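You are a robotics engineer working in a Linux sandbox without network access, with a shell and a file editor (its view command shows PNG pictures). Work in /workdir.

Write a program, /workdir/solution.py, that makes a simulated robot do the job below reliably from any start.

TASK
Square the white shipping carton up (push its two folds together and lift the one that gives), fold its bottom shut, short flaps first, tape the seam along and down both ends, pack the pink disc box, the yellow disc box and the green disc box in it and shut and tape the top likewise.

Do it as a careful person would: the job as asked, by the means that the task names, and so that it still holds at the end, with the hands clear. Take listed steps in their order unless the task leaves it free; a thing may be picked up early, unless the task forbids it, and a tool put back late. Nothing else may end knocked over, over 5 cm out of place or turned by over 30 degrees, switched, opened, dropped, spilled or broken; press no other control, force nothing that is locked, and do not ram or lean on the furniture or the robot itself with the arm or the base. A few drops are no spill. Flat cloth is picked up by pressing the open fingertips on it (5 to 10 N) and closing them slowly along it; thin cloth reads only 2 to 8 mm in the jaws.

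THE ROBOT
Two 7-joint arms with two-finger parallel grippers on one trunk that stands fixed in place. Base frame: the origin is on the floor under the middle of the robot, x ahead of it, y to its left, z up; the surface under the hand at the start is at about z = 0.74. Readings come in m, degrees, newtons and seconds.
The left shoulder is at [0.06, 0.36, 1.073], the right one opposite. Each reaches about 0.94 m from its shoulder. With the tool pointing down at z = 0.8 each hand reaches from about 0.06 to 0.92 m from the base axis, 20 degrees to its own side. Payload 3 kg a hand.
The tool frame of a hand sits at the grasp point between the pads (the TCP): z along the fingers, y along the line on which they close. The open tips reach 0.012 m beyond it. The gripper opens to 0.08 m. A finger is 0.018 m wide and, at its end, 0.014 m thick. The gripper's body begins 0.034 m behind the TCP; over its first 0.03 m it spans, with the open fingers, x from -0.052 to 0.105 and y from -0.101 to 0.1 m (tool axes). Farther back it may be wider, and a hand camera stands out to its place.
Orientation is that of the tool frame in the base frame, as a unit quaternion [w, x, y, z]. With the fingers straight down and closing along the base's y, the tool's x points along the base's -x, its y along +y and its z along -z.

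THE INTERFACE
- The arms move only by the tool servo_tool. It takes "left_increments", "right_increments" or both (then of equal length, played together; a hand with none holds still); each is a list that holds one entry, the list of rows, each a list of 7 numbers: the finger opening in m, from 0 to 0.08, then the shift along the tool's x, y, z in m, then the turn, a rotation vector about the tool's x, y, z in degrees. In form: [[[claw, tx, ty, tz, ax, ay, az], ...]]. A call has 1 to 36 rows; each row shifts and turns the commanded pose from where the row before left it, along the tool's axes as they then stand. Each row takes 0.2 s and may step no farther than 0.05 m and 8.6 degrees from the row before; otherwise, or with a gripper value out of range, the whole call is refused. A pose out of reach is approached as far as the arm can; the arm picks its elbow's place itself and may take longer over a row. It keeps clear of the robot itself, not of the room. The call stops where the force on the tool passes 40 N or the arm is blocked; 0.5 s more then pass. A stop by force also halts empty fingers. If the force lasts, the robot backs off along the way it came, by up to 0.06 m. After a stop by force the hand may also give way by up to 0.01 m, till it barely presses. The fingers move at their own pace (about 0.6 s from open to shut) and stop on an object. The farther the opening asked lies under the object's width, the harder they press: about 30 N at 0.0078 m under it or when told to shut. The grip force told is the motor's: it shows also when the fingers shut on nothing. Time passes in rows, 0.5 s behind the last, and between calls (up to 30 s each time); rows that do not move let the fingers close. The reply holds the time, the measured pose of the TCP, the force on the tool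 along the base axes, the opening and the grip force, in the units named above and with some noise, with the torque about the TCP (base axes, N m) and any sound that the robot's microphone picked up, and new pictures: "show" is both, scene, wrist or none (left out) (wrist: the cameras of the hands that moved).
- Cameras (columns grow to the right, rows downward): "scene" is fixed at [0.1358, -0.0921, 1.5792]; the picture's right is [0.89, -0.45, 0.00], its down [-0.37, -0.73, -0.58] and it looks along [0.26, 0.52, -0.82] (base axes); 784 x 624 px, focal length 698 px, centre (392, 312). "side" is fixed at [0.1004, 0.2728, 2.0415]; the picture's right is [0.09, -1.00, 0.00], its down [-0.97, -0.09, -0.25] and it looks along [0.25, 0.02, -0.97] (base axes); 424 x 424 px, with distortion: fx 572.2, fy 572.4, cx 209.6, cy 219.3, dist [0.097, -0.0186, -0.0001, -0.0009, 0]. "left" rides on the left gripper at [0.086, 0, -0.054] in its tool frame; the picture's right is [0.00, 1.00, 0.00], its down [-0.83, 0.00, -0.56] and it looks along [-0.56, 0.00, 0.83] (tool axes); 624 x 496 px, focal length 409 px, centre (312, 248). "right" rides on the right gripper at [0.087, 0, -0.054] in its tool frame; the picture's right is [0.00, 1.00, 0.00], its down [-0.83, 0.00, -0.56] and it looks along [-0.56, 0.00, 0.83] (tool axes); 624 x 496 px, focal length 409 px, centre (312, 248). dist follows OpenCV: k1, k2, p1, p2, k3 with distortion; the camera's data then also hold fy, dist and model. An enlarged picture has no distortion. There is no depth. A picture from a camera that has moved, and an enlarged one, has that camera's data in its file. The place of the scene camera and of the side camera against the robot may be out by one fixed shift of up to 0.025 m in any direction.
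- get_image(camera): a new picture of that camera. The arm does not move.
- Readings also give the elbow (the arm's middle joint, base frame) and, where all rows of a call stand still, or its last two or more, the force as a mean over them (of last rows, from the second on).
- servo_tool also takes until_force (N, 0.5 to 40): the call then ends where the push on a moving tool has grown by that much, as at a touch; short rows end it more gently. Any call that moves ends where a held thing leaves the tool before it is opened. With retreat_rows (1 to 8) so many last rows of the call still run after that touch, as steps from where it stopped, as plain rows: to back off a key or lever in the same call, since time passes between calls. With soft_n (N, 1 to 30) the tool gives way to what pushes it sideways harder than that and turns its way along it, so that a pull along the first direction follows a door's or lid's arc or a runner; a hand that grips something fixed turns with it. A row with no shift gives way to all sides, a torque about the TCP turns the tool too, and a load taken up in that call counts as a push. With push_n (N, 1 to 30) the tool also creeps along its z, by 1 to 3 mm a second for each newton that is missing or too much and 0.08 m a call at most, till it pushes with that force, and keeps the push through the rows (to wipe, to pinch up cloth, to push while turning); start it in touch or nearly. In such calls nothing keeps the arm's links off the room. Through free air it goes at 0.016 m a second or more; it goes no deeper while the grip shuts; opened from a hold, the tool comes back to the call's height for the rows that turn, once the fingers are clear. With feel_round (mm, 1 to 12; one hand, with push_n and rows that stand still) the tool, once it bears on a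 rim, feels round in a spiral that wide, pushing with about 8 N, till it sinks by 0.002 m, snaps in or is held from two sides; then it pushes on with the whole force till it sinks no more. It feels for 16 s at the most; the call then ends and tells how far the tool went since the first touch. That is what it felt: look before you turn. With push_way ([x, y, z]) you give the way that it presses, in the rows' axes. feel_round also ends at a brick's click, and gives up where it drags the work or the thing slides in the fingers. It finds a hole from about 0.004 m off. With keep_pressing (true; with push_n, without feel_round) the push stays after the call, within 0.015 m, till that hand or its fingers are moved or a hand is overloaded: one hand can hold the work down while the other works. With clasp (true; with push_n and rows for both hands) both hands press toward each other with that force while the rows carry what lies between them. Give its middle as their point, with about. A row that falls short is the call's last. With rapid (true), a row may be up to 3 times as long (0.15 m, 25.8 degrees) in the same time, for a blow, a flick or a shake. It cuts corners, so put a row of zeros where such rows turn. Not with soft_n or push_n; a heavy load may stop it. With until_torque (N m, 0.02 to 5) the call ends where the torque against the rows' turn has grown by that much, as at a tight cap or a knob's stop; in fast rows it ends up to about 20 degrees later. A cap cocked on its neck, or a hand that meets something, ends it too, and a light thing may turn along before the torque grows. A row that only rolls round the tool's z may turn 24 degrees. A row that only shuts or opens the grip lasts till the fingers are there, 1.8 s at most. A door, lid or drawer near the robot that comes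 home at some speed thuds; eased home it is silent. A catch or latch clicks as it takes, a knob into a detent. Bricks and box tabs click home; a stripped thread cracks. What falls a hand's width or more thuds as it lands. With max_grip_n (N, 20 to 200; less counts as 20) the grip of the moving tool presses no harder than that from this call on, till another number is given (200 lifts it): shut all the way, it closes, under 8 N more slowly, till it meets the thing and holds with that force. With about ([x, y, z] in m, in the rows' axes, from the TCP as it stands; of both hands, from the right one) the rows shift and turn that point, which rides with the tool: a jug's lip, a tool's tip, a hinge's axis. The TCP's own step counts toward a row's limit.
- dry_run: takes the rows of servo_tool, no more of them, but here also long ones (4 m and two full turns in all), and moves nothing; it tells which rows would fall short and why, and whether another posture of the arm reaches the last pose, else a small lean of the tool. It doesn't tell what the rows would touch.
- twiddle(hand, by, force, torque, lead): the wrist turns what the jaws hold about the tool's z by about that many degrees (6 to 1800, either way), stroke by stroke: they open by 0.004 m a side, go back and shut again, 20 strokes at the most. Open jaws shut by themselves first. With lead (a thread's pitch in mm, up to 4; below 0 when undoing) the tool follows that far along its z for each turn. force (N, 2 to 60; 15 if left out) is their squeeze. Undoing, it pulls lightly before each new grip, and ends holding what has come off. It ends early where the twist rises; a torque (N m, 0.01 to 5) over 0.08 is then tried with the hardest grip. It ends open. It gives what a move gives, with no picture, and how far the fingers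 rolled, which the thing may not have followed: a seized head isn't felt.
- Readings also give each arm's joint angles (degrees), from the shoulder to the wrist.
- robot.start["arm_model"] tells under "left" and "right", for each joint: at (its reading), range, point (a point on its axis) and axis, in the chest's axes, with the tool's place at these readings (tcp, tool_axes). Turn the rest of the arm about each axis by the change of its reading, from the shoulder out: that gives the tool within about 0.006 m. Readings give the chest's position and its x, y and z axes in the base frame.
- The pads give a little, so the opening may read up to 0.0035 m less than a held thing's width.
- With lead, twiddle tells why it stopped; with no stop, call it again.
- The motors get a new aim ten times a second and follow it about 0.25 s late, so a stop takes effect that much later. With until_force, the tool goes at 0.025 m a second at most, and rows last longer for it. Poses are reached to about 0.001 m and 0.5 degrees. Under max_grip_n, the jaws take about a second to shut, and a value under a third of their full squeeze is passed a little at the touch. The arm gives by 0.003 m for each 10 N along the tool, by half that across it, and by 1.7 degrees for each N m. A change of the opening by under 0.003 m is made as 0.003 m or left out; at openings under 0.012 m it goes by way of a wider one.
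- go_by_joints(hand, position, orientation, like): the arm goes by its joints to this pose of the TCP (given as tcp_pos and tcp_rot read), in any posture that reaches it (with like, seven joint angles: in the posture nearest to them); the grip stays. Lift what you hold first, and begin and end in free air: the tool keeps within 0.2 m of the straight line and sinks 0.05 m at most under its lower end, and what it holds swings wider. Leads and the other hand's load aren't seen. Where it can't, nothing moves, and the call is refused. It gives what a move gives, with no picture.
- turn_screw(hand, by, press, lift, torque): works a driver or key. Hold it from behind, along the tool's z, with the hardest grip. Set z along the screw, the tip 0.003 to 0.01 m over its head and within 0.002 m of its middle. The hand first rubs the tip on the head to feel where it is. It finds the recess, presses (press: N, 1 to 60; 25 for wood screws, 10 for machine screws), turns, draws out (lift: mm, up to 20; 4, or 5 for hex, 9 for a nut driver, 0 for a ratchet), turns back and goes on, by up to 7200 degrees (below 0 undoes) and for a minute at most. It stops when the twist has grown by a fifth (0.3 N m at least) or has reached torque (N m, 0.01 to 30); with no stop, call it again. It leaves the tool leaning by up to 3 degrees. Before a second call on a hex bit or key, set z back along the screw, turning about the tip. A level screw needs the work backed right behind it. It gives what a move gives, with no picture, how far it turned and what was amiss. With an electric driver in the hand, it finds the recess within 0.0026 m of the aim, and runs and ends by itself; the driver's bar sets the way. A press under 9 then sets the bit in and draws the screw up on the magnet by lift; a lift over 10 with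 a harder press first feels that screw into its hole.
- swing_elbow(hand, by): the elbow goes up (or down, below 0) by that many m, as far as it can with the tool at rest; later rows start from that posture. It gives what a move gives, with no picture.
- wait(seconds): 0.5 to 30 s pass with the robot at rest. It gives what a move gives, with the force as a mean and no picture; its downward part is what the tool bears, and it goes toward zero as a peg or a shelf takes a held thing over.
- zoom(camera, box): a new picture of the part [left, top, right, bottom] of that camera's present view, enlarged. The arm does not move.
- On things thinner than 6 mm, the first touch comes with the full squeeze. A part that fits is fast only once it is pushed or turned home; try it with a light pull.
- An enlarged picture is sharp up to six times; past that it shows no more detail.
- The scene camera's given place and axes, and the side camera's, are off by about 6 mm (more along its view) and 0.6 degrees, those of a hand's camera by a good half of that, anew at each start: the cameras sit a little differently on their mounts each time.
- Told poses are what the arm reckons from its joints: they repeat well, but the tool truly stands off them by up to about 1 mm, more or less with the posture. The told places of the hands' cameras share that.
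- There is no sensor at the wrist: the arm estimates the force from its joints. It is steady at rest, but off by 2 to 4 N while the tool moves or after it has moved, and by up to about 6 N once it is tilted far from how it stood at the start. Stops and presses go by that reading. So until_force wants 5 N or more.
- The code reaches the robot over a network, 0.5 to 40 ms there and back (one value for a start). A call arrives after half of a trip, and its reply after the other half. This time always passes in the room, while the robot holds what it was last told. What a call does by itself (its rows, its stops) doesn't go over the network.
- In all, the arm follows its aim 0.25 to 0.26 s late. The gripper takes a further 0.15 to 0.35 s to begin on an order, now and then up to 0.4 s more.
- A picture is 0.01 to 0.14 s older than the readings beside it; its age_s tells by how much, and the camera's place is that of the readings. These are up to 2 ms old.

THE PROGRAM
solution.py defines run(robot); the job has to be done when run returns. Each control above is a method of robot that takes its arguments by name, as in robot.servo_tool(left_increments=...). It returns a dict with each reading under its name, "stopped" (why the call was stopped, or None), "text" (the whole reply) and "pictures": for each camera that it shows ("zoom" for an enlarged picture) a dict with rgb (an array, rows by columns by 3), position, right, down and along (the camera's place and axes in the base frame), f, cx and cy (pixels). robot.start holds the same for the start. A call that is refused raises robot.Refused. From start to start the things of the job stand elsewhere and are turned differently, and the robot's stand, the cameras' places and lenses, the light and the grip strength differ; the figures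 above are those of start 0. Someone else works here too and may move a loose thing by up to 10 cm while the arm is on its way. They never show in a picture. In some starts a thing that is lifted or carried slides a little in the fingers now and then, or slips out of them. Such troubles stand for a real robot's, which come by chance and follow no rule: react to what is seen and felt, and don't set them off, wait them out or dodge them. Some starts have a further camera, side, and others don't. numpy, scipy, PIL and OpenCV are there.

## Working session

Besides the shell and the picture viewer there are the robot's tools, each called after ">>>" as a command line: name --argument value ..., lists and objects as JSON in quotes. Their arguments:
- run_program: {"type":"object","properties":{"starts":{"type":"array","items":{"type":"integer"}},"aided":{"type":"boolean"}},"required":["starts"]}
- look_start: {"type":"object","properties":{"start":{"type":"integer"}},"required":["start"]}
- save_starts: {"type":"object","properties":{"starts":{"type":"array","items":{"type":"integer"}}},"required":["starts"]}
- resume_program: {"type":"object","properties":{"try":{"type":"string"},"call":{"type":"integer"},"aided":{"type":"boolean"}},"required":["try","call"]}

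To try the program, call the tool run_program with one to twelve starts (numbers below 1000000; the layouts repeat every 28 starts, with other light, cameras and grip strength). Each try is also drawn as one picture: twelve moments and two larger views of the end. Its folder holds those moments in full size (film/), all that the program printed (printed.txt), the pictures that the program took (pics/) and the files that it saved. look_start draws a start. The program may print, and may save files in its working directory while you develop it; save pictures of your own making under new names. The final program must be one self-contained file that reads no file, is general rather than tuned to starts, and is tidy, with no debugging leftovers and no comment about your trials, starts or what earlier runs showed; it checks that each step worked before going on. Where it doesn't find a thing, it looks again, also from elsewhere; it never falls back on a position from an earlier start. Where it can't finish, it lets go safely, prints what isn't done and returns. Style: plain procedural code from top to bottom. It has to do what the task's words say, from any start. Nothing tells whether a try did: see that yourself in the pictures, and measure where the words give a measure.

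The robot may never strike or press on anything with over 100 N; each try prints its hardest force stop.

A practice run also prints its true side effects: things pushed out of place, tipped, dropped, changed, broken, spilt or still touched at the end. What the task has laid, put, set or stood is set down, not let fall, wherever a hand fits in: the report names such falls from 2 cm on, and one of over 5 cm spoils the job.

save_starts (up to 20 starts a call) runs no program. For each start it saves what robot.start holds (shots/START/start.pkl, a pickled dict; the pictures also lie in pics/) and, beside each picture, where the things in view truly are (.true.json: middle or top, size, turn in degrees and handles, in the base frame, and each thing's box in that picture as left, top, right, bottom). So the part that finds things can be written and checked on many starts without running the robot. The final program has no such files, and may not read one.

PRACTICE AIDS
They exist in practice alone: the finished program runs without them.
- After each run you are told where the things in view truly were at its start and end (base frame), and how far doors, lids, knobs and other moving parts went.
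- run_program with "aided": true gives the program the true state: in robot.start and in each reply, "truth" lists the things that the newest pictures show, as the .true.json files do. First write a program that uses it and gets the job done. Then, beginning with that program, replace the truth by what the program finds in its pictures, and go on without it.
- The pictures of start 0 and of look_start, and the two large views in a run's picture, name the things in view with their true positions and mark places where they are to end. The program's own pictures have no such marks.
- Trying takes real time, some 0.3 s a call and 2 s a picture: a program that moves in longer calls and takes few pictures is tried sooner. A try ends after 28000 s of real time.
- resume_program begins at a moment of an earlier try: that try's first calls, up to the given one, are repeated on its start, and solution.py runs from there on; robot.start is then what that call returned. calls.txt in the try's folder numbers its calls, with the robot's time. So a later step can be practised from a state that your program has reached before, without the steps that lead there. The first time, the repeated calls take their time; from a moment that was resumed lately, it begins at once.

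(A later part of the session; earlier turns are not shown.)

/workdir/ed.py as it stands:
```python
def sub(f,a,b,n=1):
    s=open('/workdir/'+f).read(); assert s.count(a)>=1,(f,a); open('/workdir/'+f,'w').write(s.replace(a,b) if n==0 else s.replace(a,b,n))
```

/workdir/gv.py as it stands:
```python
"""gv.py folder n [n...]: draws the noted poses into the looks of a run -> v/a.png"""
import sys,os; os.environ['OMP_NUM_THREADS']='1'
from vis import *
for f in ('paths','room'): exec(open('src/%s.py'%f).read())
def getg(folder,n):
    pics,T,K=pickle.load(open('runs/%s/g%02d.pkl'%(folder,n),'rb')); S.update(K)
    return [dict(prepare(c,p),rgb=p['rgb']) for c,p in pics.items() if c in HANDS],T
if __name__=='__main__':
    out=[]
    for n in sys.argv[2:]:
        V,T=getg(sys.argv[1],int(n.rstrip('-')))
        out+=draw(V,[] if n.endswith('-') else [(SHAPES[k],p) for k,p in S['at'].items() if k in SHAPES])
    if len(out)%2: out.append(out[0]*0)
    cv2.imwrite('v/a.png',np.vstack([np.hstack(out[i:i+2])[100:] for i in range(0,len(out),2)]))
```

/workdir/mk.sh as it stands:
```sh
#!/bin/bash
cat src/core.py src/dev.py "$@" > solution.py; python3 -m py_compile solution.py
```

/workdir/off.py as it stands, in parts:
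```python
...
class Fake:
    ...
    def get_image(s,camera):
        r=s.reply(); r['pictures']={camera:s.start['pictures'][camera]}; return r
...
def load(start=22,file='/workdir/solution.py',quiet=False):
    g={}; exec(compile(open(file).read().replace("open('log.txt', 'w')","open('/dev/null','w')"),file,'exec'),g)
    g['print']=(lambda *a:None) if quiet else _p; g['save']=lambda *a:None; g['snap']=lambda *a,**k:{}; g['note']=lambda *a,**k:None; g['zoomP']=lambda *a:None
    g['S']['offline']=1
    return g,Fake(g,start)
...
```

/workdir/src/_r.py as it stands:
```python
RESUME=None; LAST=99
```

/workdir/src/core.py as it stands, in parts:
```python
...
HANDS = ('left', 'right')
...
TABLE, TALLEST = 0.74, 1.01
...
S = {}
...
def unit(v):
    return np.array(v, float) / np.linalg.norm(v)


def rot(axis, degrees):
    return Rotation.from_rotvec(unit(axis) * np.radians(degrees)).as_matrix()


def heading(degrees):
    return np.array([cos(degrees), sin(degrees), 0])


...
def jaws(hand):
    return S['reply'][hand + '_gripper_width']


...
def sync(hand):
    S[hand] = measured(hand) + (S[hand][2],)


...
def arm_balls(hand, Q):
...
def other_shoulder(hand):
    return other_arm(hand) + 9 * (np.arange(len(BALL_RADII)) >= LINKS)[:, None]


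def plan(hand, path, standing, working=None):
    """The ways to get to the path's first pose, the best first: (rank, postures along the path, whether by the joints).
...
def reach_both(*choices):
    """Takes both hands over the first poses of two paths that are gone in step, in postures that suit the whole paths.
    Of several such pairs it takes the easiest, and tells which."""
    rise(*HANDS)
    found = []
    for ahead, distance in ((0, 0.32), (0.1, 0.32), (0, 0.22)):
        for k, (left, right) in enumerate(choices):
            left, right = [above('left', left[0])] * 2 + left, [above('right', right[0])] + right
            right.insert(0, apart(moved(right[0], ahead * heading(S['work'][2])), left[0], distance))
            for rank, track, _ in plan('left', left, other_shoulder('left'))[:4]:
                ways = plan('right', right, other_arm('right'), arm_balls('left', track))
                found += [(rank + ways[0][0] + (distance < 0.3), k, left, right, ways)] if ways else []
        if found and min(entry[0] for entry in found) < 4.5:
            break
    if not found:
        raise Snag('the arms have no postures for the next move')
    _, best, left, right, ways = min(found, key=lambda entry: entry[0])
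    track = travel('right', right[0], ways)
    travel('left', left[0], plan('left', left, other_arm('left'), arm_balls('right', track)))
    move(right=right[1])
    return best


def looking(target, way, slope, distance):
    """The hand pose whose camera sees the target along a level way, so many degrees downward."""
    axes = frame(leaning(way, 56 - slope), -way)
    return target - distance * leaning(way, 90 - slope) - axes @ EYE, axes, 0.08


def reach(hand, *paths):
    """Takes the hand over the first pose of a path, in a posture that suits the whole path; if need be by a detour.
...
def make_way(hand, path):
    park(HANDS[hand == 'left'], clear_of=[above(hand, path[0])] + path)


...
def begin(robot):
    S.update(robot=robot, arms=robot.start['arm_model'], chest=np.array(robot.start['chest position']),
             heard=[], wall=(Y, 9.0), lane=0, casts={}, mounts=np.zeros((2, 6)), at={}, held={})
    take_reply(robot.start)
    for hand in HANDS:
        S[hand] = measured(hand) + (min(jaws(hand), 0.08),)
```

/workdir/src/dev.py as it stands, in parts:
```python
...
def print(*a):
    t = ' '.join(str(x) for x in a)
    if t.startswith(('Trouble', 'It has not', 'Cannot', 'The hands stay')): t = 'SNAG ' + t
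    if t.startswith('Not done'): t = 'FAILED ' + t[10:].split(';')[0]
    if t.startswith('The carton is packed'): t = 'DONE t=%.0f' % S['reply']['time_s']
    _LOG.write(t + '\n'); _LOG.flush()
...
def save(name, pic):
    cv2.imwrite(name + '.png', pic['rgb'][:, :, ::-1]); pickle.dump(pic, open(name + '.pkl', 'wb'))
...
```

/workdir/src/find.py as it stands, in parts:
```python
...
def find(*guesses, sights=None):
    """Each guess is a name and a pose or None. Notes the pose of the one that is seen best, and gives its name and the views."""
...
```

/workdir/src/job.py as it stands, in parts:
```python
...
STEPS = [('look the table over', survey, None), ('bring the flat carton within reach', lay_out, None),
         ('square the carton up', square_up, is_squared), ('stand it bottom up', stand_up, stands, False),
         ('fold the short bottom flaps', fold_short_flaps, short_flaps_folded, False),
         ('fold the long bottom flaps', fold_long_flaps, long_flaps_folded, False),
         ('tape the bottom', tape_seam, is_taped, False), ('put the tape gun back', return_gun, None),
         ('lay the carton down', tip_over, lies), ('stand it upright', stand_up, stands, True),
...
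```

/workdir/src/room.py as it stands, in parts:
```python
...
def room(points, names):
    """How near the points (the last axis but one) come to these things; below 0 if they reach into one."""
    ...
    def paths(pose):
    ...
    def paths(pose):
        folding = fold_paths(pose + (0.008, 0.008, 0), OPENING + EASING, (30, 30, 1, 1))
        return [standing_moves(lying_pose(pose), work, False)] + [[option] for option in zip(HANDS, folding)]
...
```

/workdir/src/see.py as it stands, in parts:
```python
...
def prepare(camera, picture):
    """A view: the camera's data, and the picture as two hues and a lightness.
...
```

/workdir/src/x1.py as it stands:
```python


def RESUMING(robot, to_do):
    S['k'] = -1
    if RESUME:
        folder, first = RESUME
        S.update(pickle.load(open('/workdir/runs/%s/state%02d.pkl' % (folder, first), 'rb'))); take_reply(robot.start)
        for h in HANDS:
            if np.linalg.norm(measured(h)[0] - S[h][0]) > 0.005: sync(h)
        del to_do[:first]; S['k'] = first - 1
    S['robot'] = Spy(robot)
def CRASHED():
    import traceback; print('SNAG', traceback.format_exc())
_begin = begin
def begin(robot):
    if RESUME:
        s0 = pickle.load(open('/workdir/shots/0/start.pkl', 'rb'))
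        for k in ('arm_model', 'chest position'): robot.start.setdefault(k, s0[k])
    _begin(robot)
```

```bash
cd /workdir; ls runs/096_start58/ | tr '\n' ' ' | tail -c 400; echo; ls runs/096_start81/ | tr '\n' ' '| tail -c 400; python3 - <<'E'
import cv2,glob,numpy as np
a=sorted(glob.glob('runs/096_start58/s*_snag.png'))[-4:]; b=sorted(glob.glob('runs/096_start81/s*_snag.png'))[:2]
ims=[cv2.resize(cv2.imread(f),(490,390)) for f in a+b]
cv2.imwrite('v/a.png',np.vstack([np.hstack(ims[:3]),np.hstack(ims[3:])]))
E
```

```text
kl log.txt pics printed.txt s01_snag.pkl s01_snag.png s02_snag.pkl s02_snag.png s03_snag.pkl s03_snag.png s04_snag.pkl s04_snag.png s05_snag.pkl s05_snag.png s06_snag.pkl s06_snag.png solution.py state00.pkl state01.pkl state02.pkl state03.pkl state04.pkl state05.pkl state06.pkl state07.pkl state08.pkl state09.pkl state10.pkl state11.pkl state12.pkl state13.pkl state14.pkl state15.pkl state16.pkl 
21.pkl g22.pkl g23.pkl g24.pkl g25.pkl g26.pkl g27.pkl g28.pkl g29.pkl g30.pkl g31.pkl g32.pkl g33.pkl g34.pkl log.txt pics printed.txt s01_snag.pkl s01_snag.png s02_snag.pkl s02_snag.png s03_snag.pkl s03_snag.png s04_snag.pkl s04_snag.png s05_snag.pkl s05_snag.png s06_snag.pkl s06_snag.png solution.py state00.pkl state01.pkl state02.pkl state03.pkl state04.pkl state05.pkl state06.pkl state07.pkl 
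```

View /workdir/v/a.png

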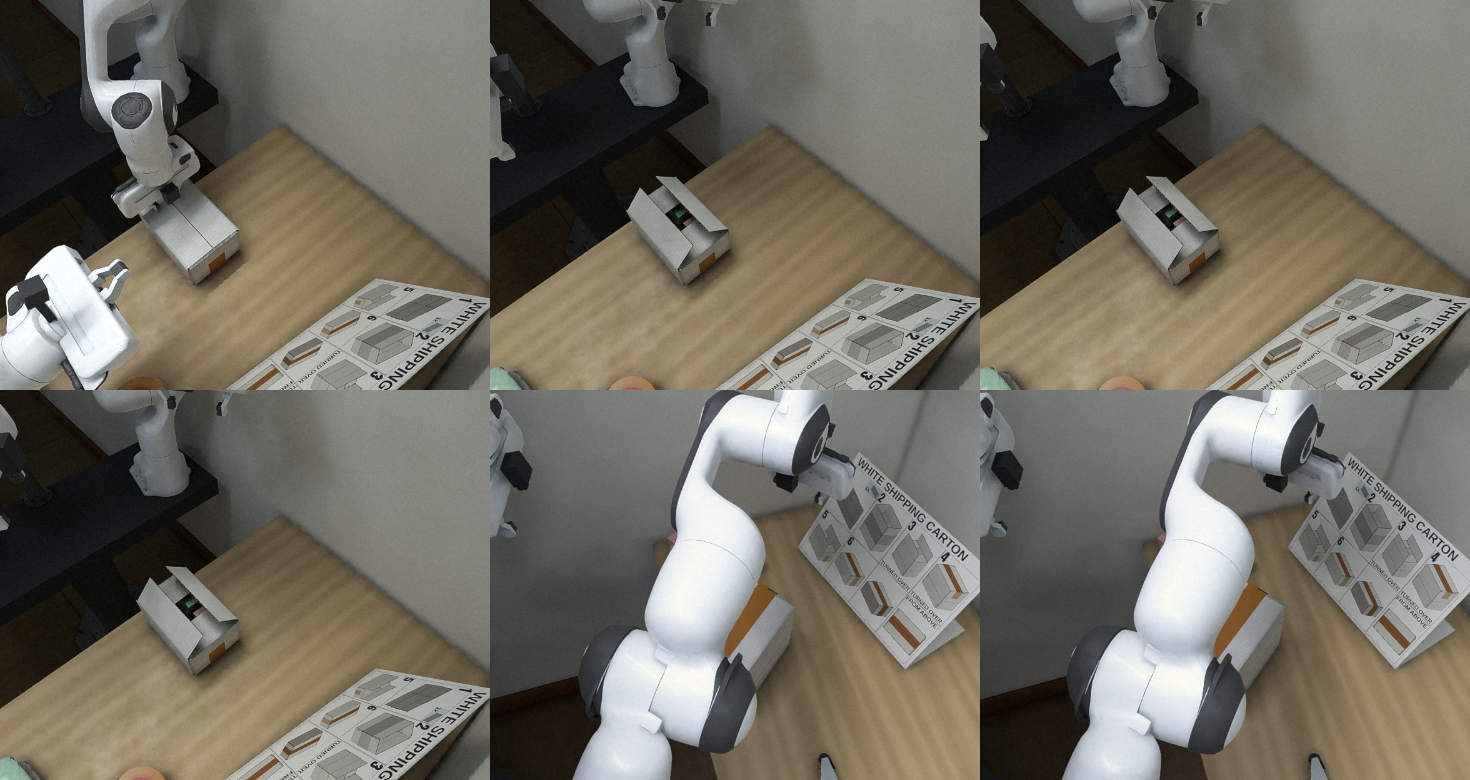

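```bash
cd /workdir; ls runs/096_start58/g*.pkl | tail -12 | tr '\n' ' '; python3 - <<'E'
import pickle,glob
for f,ns in (('096_start58',range(57,75)),('096_start81',range(14,35))):
  for n in ns:
    try: p,T,K=pickle.load(open('runs/%s/g%02d.pkl'%(f,n),'rb'))
    except: continue
    g=T.get('red tape gun')
    if g: print(f,n,list(p),{k:g[k] for k in ('centre','yaw','tilt') if k in g})
E
```

```text
runs/096_start58/g54.pkl runs/096_start58/g55.pkl runs/096_start58/g56.pkl runs/096_start58/g57.pkl runs/096_start58/g58.pkl runs/096_start58/g59.pkl runs/096_start58/g60.pkl runs/096_start58/g61.pkl runs/096_start58/g62.pkl runs/096_start58/g63.pkl runs/096_start58/g64.pkl runs/096_start58/g65.pkl 096_start58 58 ['left'] {'centre': [0.663, -0.156, 0.769], 'yaw': 30.0, 'tilt': 0}
096_start58 59 ['right'] {'centre': [0.663, -0.156, 0.769], 'yaw': 30.0, 'tilt': 0}
096_start58 60 ['right'] {'centre': [0.666, -0.154, 0.788], 'yaw': 29.0, 'tilt': 1}
096_start81 17 ['left', 'right'] {'centre': [0.435, -0.573, 0.769], 'yaw': -38.0, 'tilt': 0}
096_start81 19 ['left'] {'centre': [0.435, -0.573, 0.769], 'yaw': -38.0, 'tilt': 0}
096_start81 20 ['right'] {'centre': [0.435, -0.573, 0.769], 'yaw': -38.0, 'tilt': 0}
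096_start81 21 ['right'] {'centre': [0.439, -0.574, 0.789], 'yaw': -39.0, 'tilt': 0}
```

```bash
cd /workdir; python3 gv.py 096_start58 62- 65-; cp v/a.png v/b.png; python3 gv.py 096_start81 22- 24-; python3 - <<'E'
import cv2,numpy as np
a,b=cv2.imread('/workdir/v/b.png'),cv2.imread('/workdir/v/a.png'); print(a.shape,b.shape)
cv2.imwrite('/workdir/v/a.png',cv2.resize(np.vstack([a,b]),None,fx=.75,fy=.75))
E
```

```text
(792, 1248, 3) (792, 1248, 3)
```

View /workdir/v/a.png

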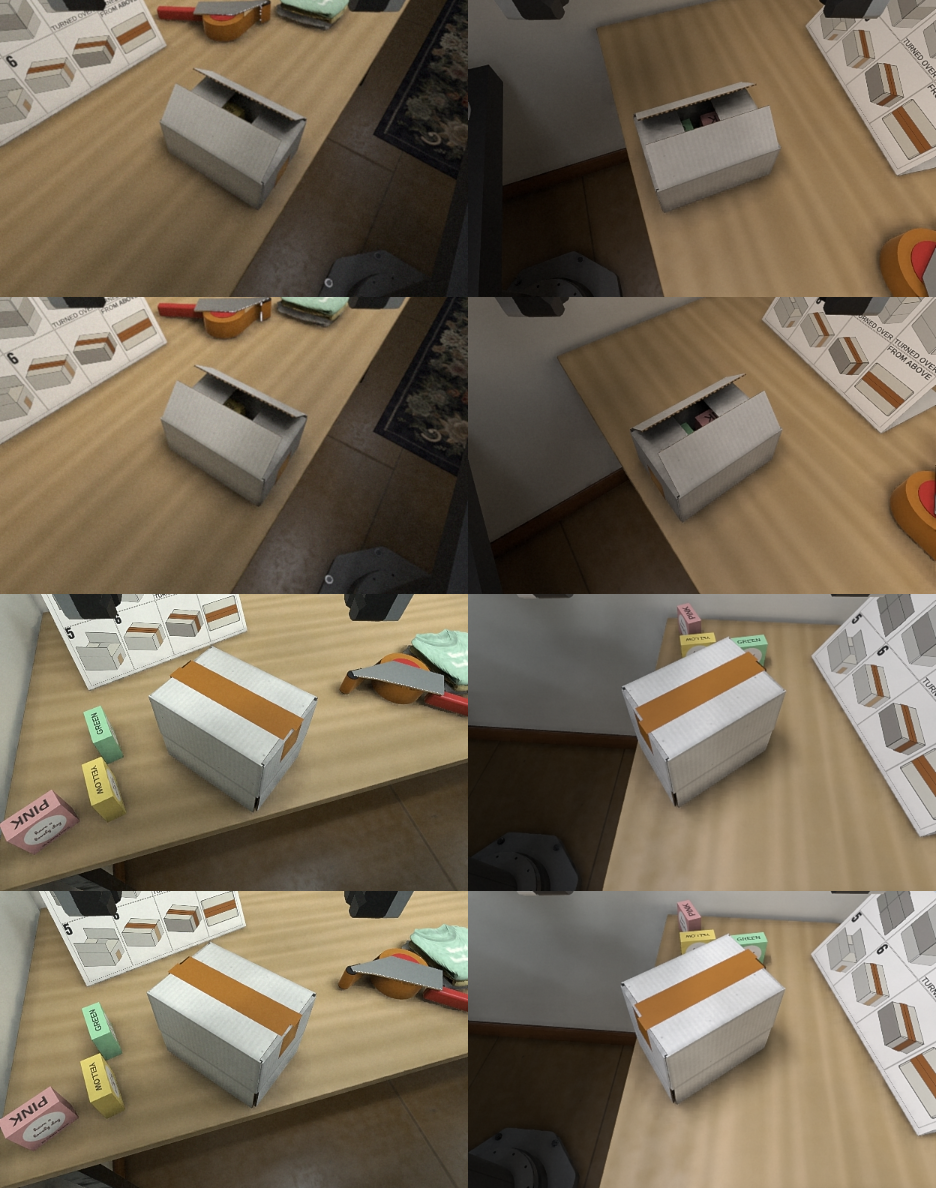

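```bash
cd /workdir; for d in runs/0[6-9]*_start*; do [ -f $d/log.txt ] && awk -v d=$d '/^== /{k=$2} /held thing left/ && /!!/ && (k==6||k==7||k==16||k==17){if(!s[k]++){w=1; printf "%s step %s %s ", d,k,$2}} w&&/\[snag\]|\[down\]/{match($0,/R p=[^ ]*/); printf "%s ", substr($0,RSTART,RLENGTH); w=2} w==2&&/see tapegun/{print $3,$4; w=0} END{if(w)print ""}' $d/log.txt; done; grep -n "left the tool" runs/096_start58/calls.txt | head; grep -n "" runs/096_start58/calls.txt | sed -n '432,452p' | cut -c1-150
```

```text
runs/066_start10 step 6 t=371.3 R p=586,-188,846 615,-195,22 q0.82
runs/089_start54 step 6 t=434.6 R p=542,-154,1046 565,-244,44 q0.52
runs/096_start58 step 16 t=1029.7 R p=685,-83,1077 810,-239,101 q0.92
runs/096_start61 step 6 t=456.3 R p=586,-130,878 630,-153,27 q0.74
runs/096_start81 step 6 t=539.4 R p=402,-567,957 151,-631,182 q0.55
432:432 1011.9 s servo_tool
433:433 1013.8 s servo_tool
434:434 1015.5 s servo_tool
435:435 1016.8 s servo_tool
436:436 1016.8 s get_image
437:437 1021.6 s servo_tool
438:438 1029.7 s servo_tool
439:439 1029.7 s get_image
440:440 1031.3 s wait
441:441 1032.3 s servo_tool
442:442 1034.0 s servo_tool
443:443 1035.3 s servo_tool
444:444 1039.1 s servo_tool
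445:445 1041.0 s servo_tool
446:446 1042.7 s servo_tool
447:447 1047.6 s servo_tool
448:448 1049.8 s servo_tool
449:449 1049.8 s get_image
450:450 1049.8 s get_image
451:451 1051.2 s get_image
452:452 1051.3 s get_image
```

```bash
cd /workdir; cat mk.sh; python3 - <<'E'
from ed import sub
sub('src/core.py','''            for rank, track, _ in plan('left', left, other_shoulder('left'))[:4]:
                ways''','''            alone = [arm_balls('right', track) for _, track, _ in plan('right', right, other_shoulder('right'))[:1]]
            for rank, track, _ in [way for beside in alone + [None] * len(alone)
                                   for way in plan('left', left, other_shoulder('left'), beside)[:2]]:
                ways''')
E
cat > src/x2.py <<'E'
def run(robot):
    begin(robot); RESUMING(robot, list(STEPS))
    for h in HANDS: sync(h); S[h] = S[h][:2] + (min(jaws(h), 0.08),)
    S['held'] = {}
    P = np.array([0.8, -0.24, TABLE + 0.03])
    make_way('right', [looking(P, X, 80, 0.36)])
    for k, (slope, d, w) in enumerate(((85, 0.36, 0), (62, 0.42, 0), (50, 0.36, 40))):
        reach('right', [looking(P, heading(w), slope, d)])
        r = S['robot'].get_image(camera='right'); save('f%d' % k, r['pictures']['right'])
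        print([t for t in r['truth'] if 'gun' in t['name']])
E
cat > bx.sh <<'E'
#!/bin/bash
# bx.sh folder step file: a resumed experiment
echo "RESUME=('$1',$2); LAST=99" > src/_r.py
./mk.sh src/see.py src/paths.py src/room.py src/find.py src/job.py src/_r.py src/x1.py src/${3:-x2.py}
E
chmod +x bx.sh; ./bx.sh 096_start58 16
```

```text
#!/bin/bash
cat src/core.py src/dev.py "$@" > solution.py; python3 -m py_compile solution.py
```

>>> resume_program --try "096_start58" --call 448 --aided true

```text
start 58: the program crashed; ended at 1052 s after 2 calls; force stops 0; side effects: none; picture: runs/098_start58/film.png
truly, at the start (base frame, m): white shipping carton middle [0.553, 0.167, 0.741], turned -88.0 degrees; disc box middle [0.604, 0.334, 0.778], turned 118.0 degrees; white shipping carton inside top [0.508, 0.165, 0.813], turned -88.0 degrees; disc box middle [0.476, 0.361, 0.778], turned 31.0 degrees; disc box middle [0.737, 0.425, 0.778], turned 119.0 degrees; white shipping carton back bottom flap middle [0.473, 0.024, 0.75], turned to 0.0 degrees (shut 90.0, open 0.0); white shipping carton back wall middle [0.558, 0.027, 0.75], turned to 178.0 degrees (shut 90.0, open 0.0); white shipping carton right bottom flap middle [0.477, -0.006, 0.744], turned to -0.0 degrees (shut 90.0, open 0.0); white shipping carton right wall middle [0.559, -0.003, 0.744], turned to 2.0 degrees (shut 90.0, open 0.0); white shipping carton front bottom flap middle [0.468, 0.164, 0.741], turned to 0.0 degrees (shut 90.0, open 0.0); white shipping carton left bottom flap middle [0.47, 0.194, 0.747], turned to 0.0 degrees (shut 90.0, open 0.0); white shipping carton left wall middle [0.552, 0.197, 0.747], turned to 2.0 degrees (shut 90.0, open 0.0); white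 shipping carton back top flap middle [0.643, 0.03, 0.75], turned to 0.0 degrees (shut 90.0, open 0.0); white shipping carton right top flap middle [0.641, 0.0, 0.744], turned to -0.0 degrees (shut 90.0, open 0.0); white shipping carton front top flap middle [0.638, 0.17, 0.741], turned to 0.0 degrees (shut 90.0, open 0.0); white shipping carton left top flap middle [0.634, 0.2, 0.747], turned to 0.0 degrees (shut 90.0, open 0.0)
truly, at the end (base frame, m): white shipping carton middle [0.554, 0.162, 0.791], turned 0.0 degrees; disc box middle [0.599, 0.117, 0.784], turned 180.0 degrees; white shipping carton inside top [0.555, 0.09, 0.747], turned 0.0 degrees; disc box middle [0.598, 0.06, 0.784], turned 175.0 degrees; disc box middle [0.504, 0.118, 0.784], turned 180.0 degrees; white shipping carton back top flap middle [0.555, 0.044, 0.866], turned to 45.7 degrees (shut 90.0, open 0.0); white shipping carton left top flap middle [0.489, 0.09, 0.84], turned to 86.3 degrees (shut 90.0, open 0.0); white shipping carton front top flap middle [0.554, 0.137, 0.867], turned to 44.1 degrees (shut 90.0, open 0.0); white shipping carton right top flap middle [0.621, 0.091, 0.84], turned to 86.5 degrees (shut 90.0, open 0.0); white shipping carton back wall middle [0.555, 0.018, 0.791], turned to 90.2 degrees (shut 90.0, open 0.0)
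truly, parts that move: white shipping carton back bottom flap turns from 90 (shut) to 0 (open) degrees: 0 at the start, -1.7 to 90.3 on the way, 90 at the end; white shipping carton back wall turns from 90 (shut) to 0 (open) degrees: 178 at the start, 47.5 to 178 on the way, 90.2 at the end; white shipping carton right bottom flap turns from 90 (shut) to 0 (open) degrees: -0 at the start, -0 to 109.5 on the way, 89.7 at the end; white shipping carton right wall turns from 90 (shut) to 0 (open) degrees: 2 at the start, 2 to 132.5 on the way, 89.8 at the end; white shipping carton front bottom flap turns from 90 (shut) to 0 (open) degrees: 0 at the start, -1.5 to 90.3 on the way, 90 at the end; white shipping carton left bottom flap turns from 90 (shut) to 0 (open) degrees: 0 at the start, 0 to 107.4 on the way, 89.7 at the end; white shipping carton left wall turns from 90 (shut) to 0 (open) degrees: 2 at the start, 2 to 132.5 on the way, 89.8 at the end; white shipping carton back top flap turns from 90 (shut) to 0 (open) degrees: 0 at the start, -105.8 to 90.3 on the way, 45.7 at the end
Traceback (most recent call last):
  File "solution.py", line 2097, in run
    reach('right', [looking(P, heading(w), slope, d)])
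    ~~~~~^^^^^^^^^^^^^^^^^^^^^^^^^^^^^^^^^^^^^^^^^^^^^
  File "solution.py", line 450, in reach
    raise Snag('the %s arm has no posture for the next move' % hand)
<run_path>.Snag: the right arm has no posture for the next move
```

```bash
cd /workdir; cat > src/x2.py <<'E'
def run(robot):
    begin(robot); RESUMING(robot, list(STEPS))
    for h in HANDS: sync(h); S[h] = S[h][:2] + (min(jaws(h), 0.08),)
    S['held'] = {}
    P = np.array([0.8, -0.24, TABLE + 0.03])
    for k, (slope, d, w) in enumerate(((72, 0.36, 0), (62, 0.42, 0), (50, 0.36, 40), (45, 0.36, -40))):
        try: reach('right', [looking(P, heading(w), slope, d)])
        except Snag as e: print(e); continue
        r = S['robot'].get_image(camera='right'); save('f%d' % k, r['pictures']['right'])
        print([t for t in r['truth'] if 'gun' in t['name']])
E
./bx.sh 096_start58 16; sed -n '/^def reach_both/,/^def looking/p' src/core.py
```

```text
def reach_both(*choices):
    """Takes both hands over the first poses of two paths that are gone in step, in postures that suit the whole paths.
    Of several such pairs it takes the easiest, and tells which."""
    rise(*HANDS)
    found = []
    for ahead, distance in ((0, 0.32), (0.1, 0.32), (0, 0.22)):
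        for k, (left, right) in enumerate(choices):
            left, right = [above('left', left[0])] * 2 + left, [above('right', right[0])] + right
            right.insert(0, apart(moved(right[0], ahead * heading(S['work'][2])), left[0], distance))
            alone = [arm_balls('right', track) for _, track, _ in plan('right', right, other_shoulder('right'))[:1]]
            for rank, track, _ in [way for beside in alone + [None] * len(alone)
                                   for way in plan('left', left, other_shoulder('left'), beside)[:2]]:
                ways = plan('right', right, other_arm('right'), arm_balls('left', track))
                found += [(rank + ways[0][0] + (distance < 0.3), k, left, right, ways)] if ways else []
        if found and min(entry[0] for entry in found) < 4.5:
            break
    if not found:
        raise Snag('the arms have no postures for the next move')
    _, best, left, right, ways = min(found, key=lambda entry: entry[0])
    track = travel('right', right[0], ways)
    travel('left', left[0], plan('left', left, other_arm('left'), arm_balls('right', track)))
    move(right=right[1])
    return best


def looking(target, way, slope, distance):
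```

>>> resume_program --try "096_start58" --call 448 --aided true

```text
start 58: the program ran to its end; ended at 1058 s after 8 calls; force stops 0; side effects: none; picture: runs/099_start58/film.png
truly, at the start (base frame, m): white shipping carton middle [0.553, 0.167, 0.741], turned -88.0 degrees; disc box middle [0.604, 0.334, 0.778], turned 118.0 degrees; white shipping carton inside top [0.508, 0.165, 0.813], turned -88.0 degrees; disc box middle [0.476, 0.361, 0.778], turned 31.0 degrees; disc box middle [0.737, 0.425, 0.778], turned 119.0 degrees; white shipping carton back bottom flap middle [0.473, 0.024, 0.75], turned to 0.0 degrees (shut 90.0, open 0.0); white shipping carton back wall middle [0.558, 0.027, 0.75], turned to 178.0 degrees (shut 90.0, open 0.0); white shipping carton right bottom flap middle [0.477, -0.006, 0.744], turned to -0.0 degrees (shut 90.0, open 0.0); white shipping carton right wall middle [0.559, -0.003, 0.744], turned to 2.0 degrees (shut 90.0, open 0.0); white shipping carton front bottom flap middle [0.468, 0.164, 0.741], turned to 0.0 degrees (shut 90.0, open 0.0); white shipping carton left bottom flap middle [0.47, 0.194, 0.747], turned to 0.0 degrees (shut 90.0, open 0.0); white shipping carton left wall middle [0.552, 0.197, 0.747], turned to 2.0 degrees (shut 90.0, open 0.0); white shipping carton back top flap middle [0.643, 0.03, 0.75], turned to 0.0 degrees (shut 90.0, open 0.0); white shipping carton right top flap middle [0.641, 0.0, 0.744], turned to -0.0 degrees (shut 90.0, open 0.0); white shipping carton front top flap middle [0.638, 0.17, 0.741], turned to 0.0 degrees (shut 90.0, open 0.0); white shipping carton left top flap middle [0.634, 0.2, 0.747], turned to 0.0 degrees (shut 90.0, open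 0.0)
truly, at the end (base frame, m): white shipping carton middle [0.554, 0.162, 0.791], turned 0.0 degrees; disc box middle [0.599, 0.117, 0.784], turned 180.0 degrees; disc box middle [0.598, 0.06, 0.784], turned 175.0 degrees; disc box middle [0.504, 0.118, 0.784], turned 180.0 degrees; white shipping carton back top flap middle [0.555, 0.044, 0.866], turned to 45.7 degrees (shut 90.0, open 0.0); white shipping carton right top flap middle [0.621, 0.091, 0.84], turned to 86.5 degrees (shut 90.0, open 0.0); red tape gun middle [0.827, -0.197, 0.767], turned -154.0 degrees; white shipping carton back wall middle [0.555, 0.018, 0.791], turned to 90.2 degrees (shut 90.0, open 0.0); white shipping carton front top flap middle [0.554, 0.137, 0.867], turned to 44.1 degrees (shut 90.0, open 0.0); white shipping carton right wall middle [0.656, 0.091, 0.791], turned to 89.8 degrees (shut 90.0, open 0.0); white shipping carton left top flap middle [0.489, 0.09, 0.84], turned to 86.3 degrees (shut 90.0, open 0.0); folded baby t-shirt middle [0.639, -0.421, 0.79], turned -90.0 degrees; white shipping carton back bottom flap middle [0.555, 0.054, 0.741], turned to 90.0 degrees (shut 90.0, open 0.0); white shipping carton right bottom flap middle [0.621, 0.091, 0.745], turned to 89.7 degrees (shut 90.0, open 0.0); folded baby t-shirt middle [0.639, -0.426, 0.77], turned -89.0 degrees; white shipping carton left wall middle [0.453, 0.089, 0.791], turned to 89.8 degrees (shut 90.0, open 0.0)
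truly, parts that move: white shipping carton back bottom flap turns from 90 (shut) to 0 (open) degrees: 0 at the start, 0 to 90 on the way, 90 at the end; white shipping carton back wall turns from 90 (shut) to 0 (open) degrees: 178 at the start, 90.2 to 178 on the way, 90.2 at the end; white shipping carton right bottom flap turns from 90 (shut) to 0 (open) degrees: -0 at the start, -0 to 89.7 on the way, 89.7 at the end; white shipping carton right wall turns from 90 (shut) to 0 (open) degrees: 2 at the start, 2 to 89.8 on the way, 89.8 at the end; white shipping carton front bottom flap turns from 90 (shut) to 0 (open) degrees: 0 at the start, 0 to 0 on the way, 0 at the end; white shipping carton left bottom flap turns from 90 (shut) to 0 (open) degrees: 0 at the start, 0 to 0 on the way, 0 at the end; white shipping carton left wall turns from 90 (shut) to 0 (open) degrees: 2 at the start, 2 to 89.8 on the way, 89.8 at the end; white shipping carton back top flap turns from 90 (shut) to 0 (open) degrees: 0 at the start, 0 to 45.7 on the way, 45.7 at the end
```

```bash
cd /workdir; cat runs/099_start58/log.txt | cut -c1-500; python3 - <<'E'
import cv2,glob,numpy as np
ims=[cv2.imread(f)[:380] for f in sorted(glob.glob('runs/099_start58/f?.png'))]
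if len(ims)%2: ims.append(ims[0]*0)
cv2.imwrite('v/a.png',np.vstack([np.hstack(ims[i:i+2]) for i in range(0,len(ims),2)]))
E
```

```text
[{'name': 'red tape gun', 'centre': [0.827, -0.197, 0.767], 'size': [0.307, 0.125, 0.058], 'yaw': -154.0, 'tilt': 176, 'foot_top_z': [0.727, 0.808], 'handles': [[0.918, -0.172, 0.761]]}]
[{'name': 'red tape gun', 'centre': [0.827, -0.197, 0.767], 'size': [0.307, 0.125, 0.058], 'yaw': -154.0, 'tilt': 176, 'foot_top_z': [0.727, 0.808], 'handles': [[0.918, -0.172, 0.761]]}]
[{'name': 'red tape gun', 'centre': [0.827, -0.197, 0.767], 'size': [0.307, 0.125, 0.058], 'yaw': -154.0, 'tilt': 176, 'foot_top_z': [0.727, 0.808], 'handles': [[0.918, -0.172, 0.761]]}]
[{'name': 'red tape gun', 'centre': [0.827, -0.197, 0.767], 'size': [0.307, 0.125, 0.058], 'yaw': -154.0, 'tilt': 176, 'foot_top_z': [0.727, 0.808], 'handles': [[0.918, -0.172, 0.761]]}]
```

View /workdir/v/a.png

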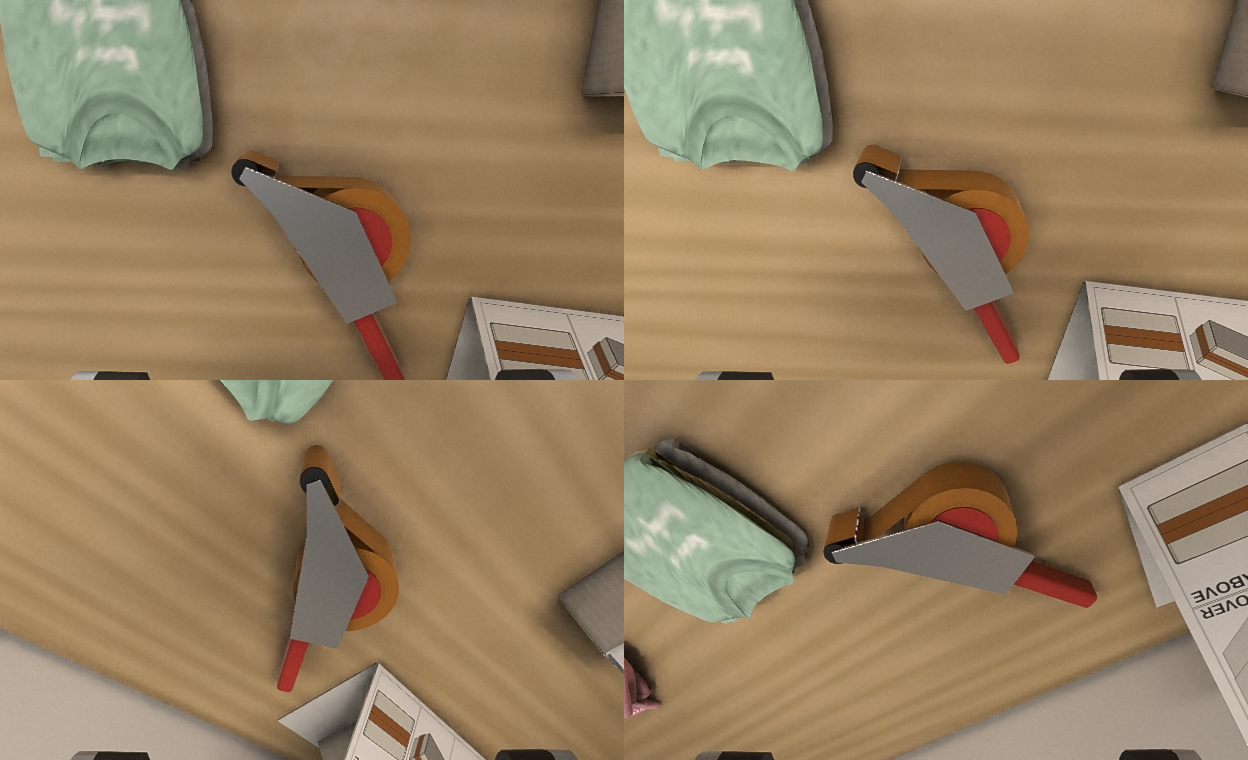

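```bash
cd /workdir; cat > t28.py <<'E'
from vis import *
import pickle
pics,T,K=pickle.load(open('runs/096_start58/g58.pkl','rb')); S.update(K)
V=[prepare('right',pickle.load(open('runs/099_start58/f%d.pkl'%k,'rb'))) for k in range(4)]
px={'A':{0:(243,167),3:(209,171),2:(320,100)},'B':{0:(240,178),3:(212,181),2:(307,102)},'C':{0:(349,322),3:(386,214),2:(291,259)},'D':{0:(397,301),3:(412,178),2:(339,268)},'E':{0:(357,211),3:(314,141),2:(367,193)},
 'Hend':{2:(286,310),3:(469,222),1:(387,361)}}
for n,d in px.items():
    A=np.zeros((3,3)); b=np.zeros(3)
    for k,p in d.items():
        v=V[k]; r=unit(v['axes']@np.r_[(np.array(p)-v['centre'])/v['f'],1]); M=np.eye(3)-np.outer(r,r); A+=M; b+=M@v['origin']
    P=np.linalg.solve(A,b); print(n,np.round((P-(0.827,-0.197,TABLE))@rot(Z,-154)*1e3))
for k,p in ((0,(330,240)),(3,(320,175)),(2,(330,190))): print(V[k]['tone'][p[1]-3:p[1]+3,p[0]-3:p[0]+3].mean((0,1)))
E
python3 t28.py; grep -h "gun" runs/096_start58/pics/000_*.json 2>/dev/null | head -3; grep -h "\[down\]" runs/096_start5[679]/log.txt | head
```

```text
A [143.  47.  62.]
B [138.  56.  61.]
C [-43.  31.  52.]
D [-39. -23.  58.]
E [ 64. -23.  58.]
Hend [-150.   17.   34.]
[-0.01442326 -0.02537563 -0.19976108]
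[ 1.6509651e-04 -9.4078481e-03 -2.2932641e-01]
[-0.00179392 -0.00853094 -0.23109654]
[down] t=497.1 | R p=438,-97,773 e=0,0,0 F=0,-1,-1 g=22.0
[down] t=1036.7 | R p=441,-97,774 e=0,0,0 F=1,1,0 g=22.0
[down] t=458.8 | R p=655,-173,773 e=0,0,0 F=0,0,-3 g=21.8
[down] t=1001.9 | R p=658,-174,772 e=0,0,0 F=0,-1,-4 g=21.8
[down] t=462.4 | R p=488,-214,773 e=0,0,0 F=-3,2,-2 g=22.0
[down] t=1042.0 | R p=491,-215,773 e=0,0,0 F=-2,2,-2 g=22.0
```

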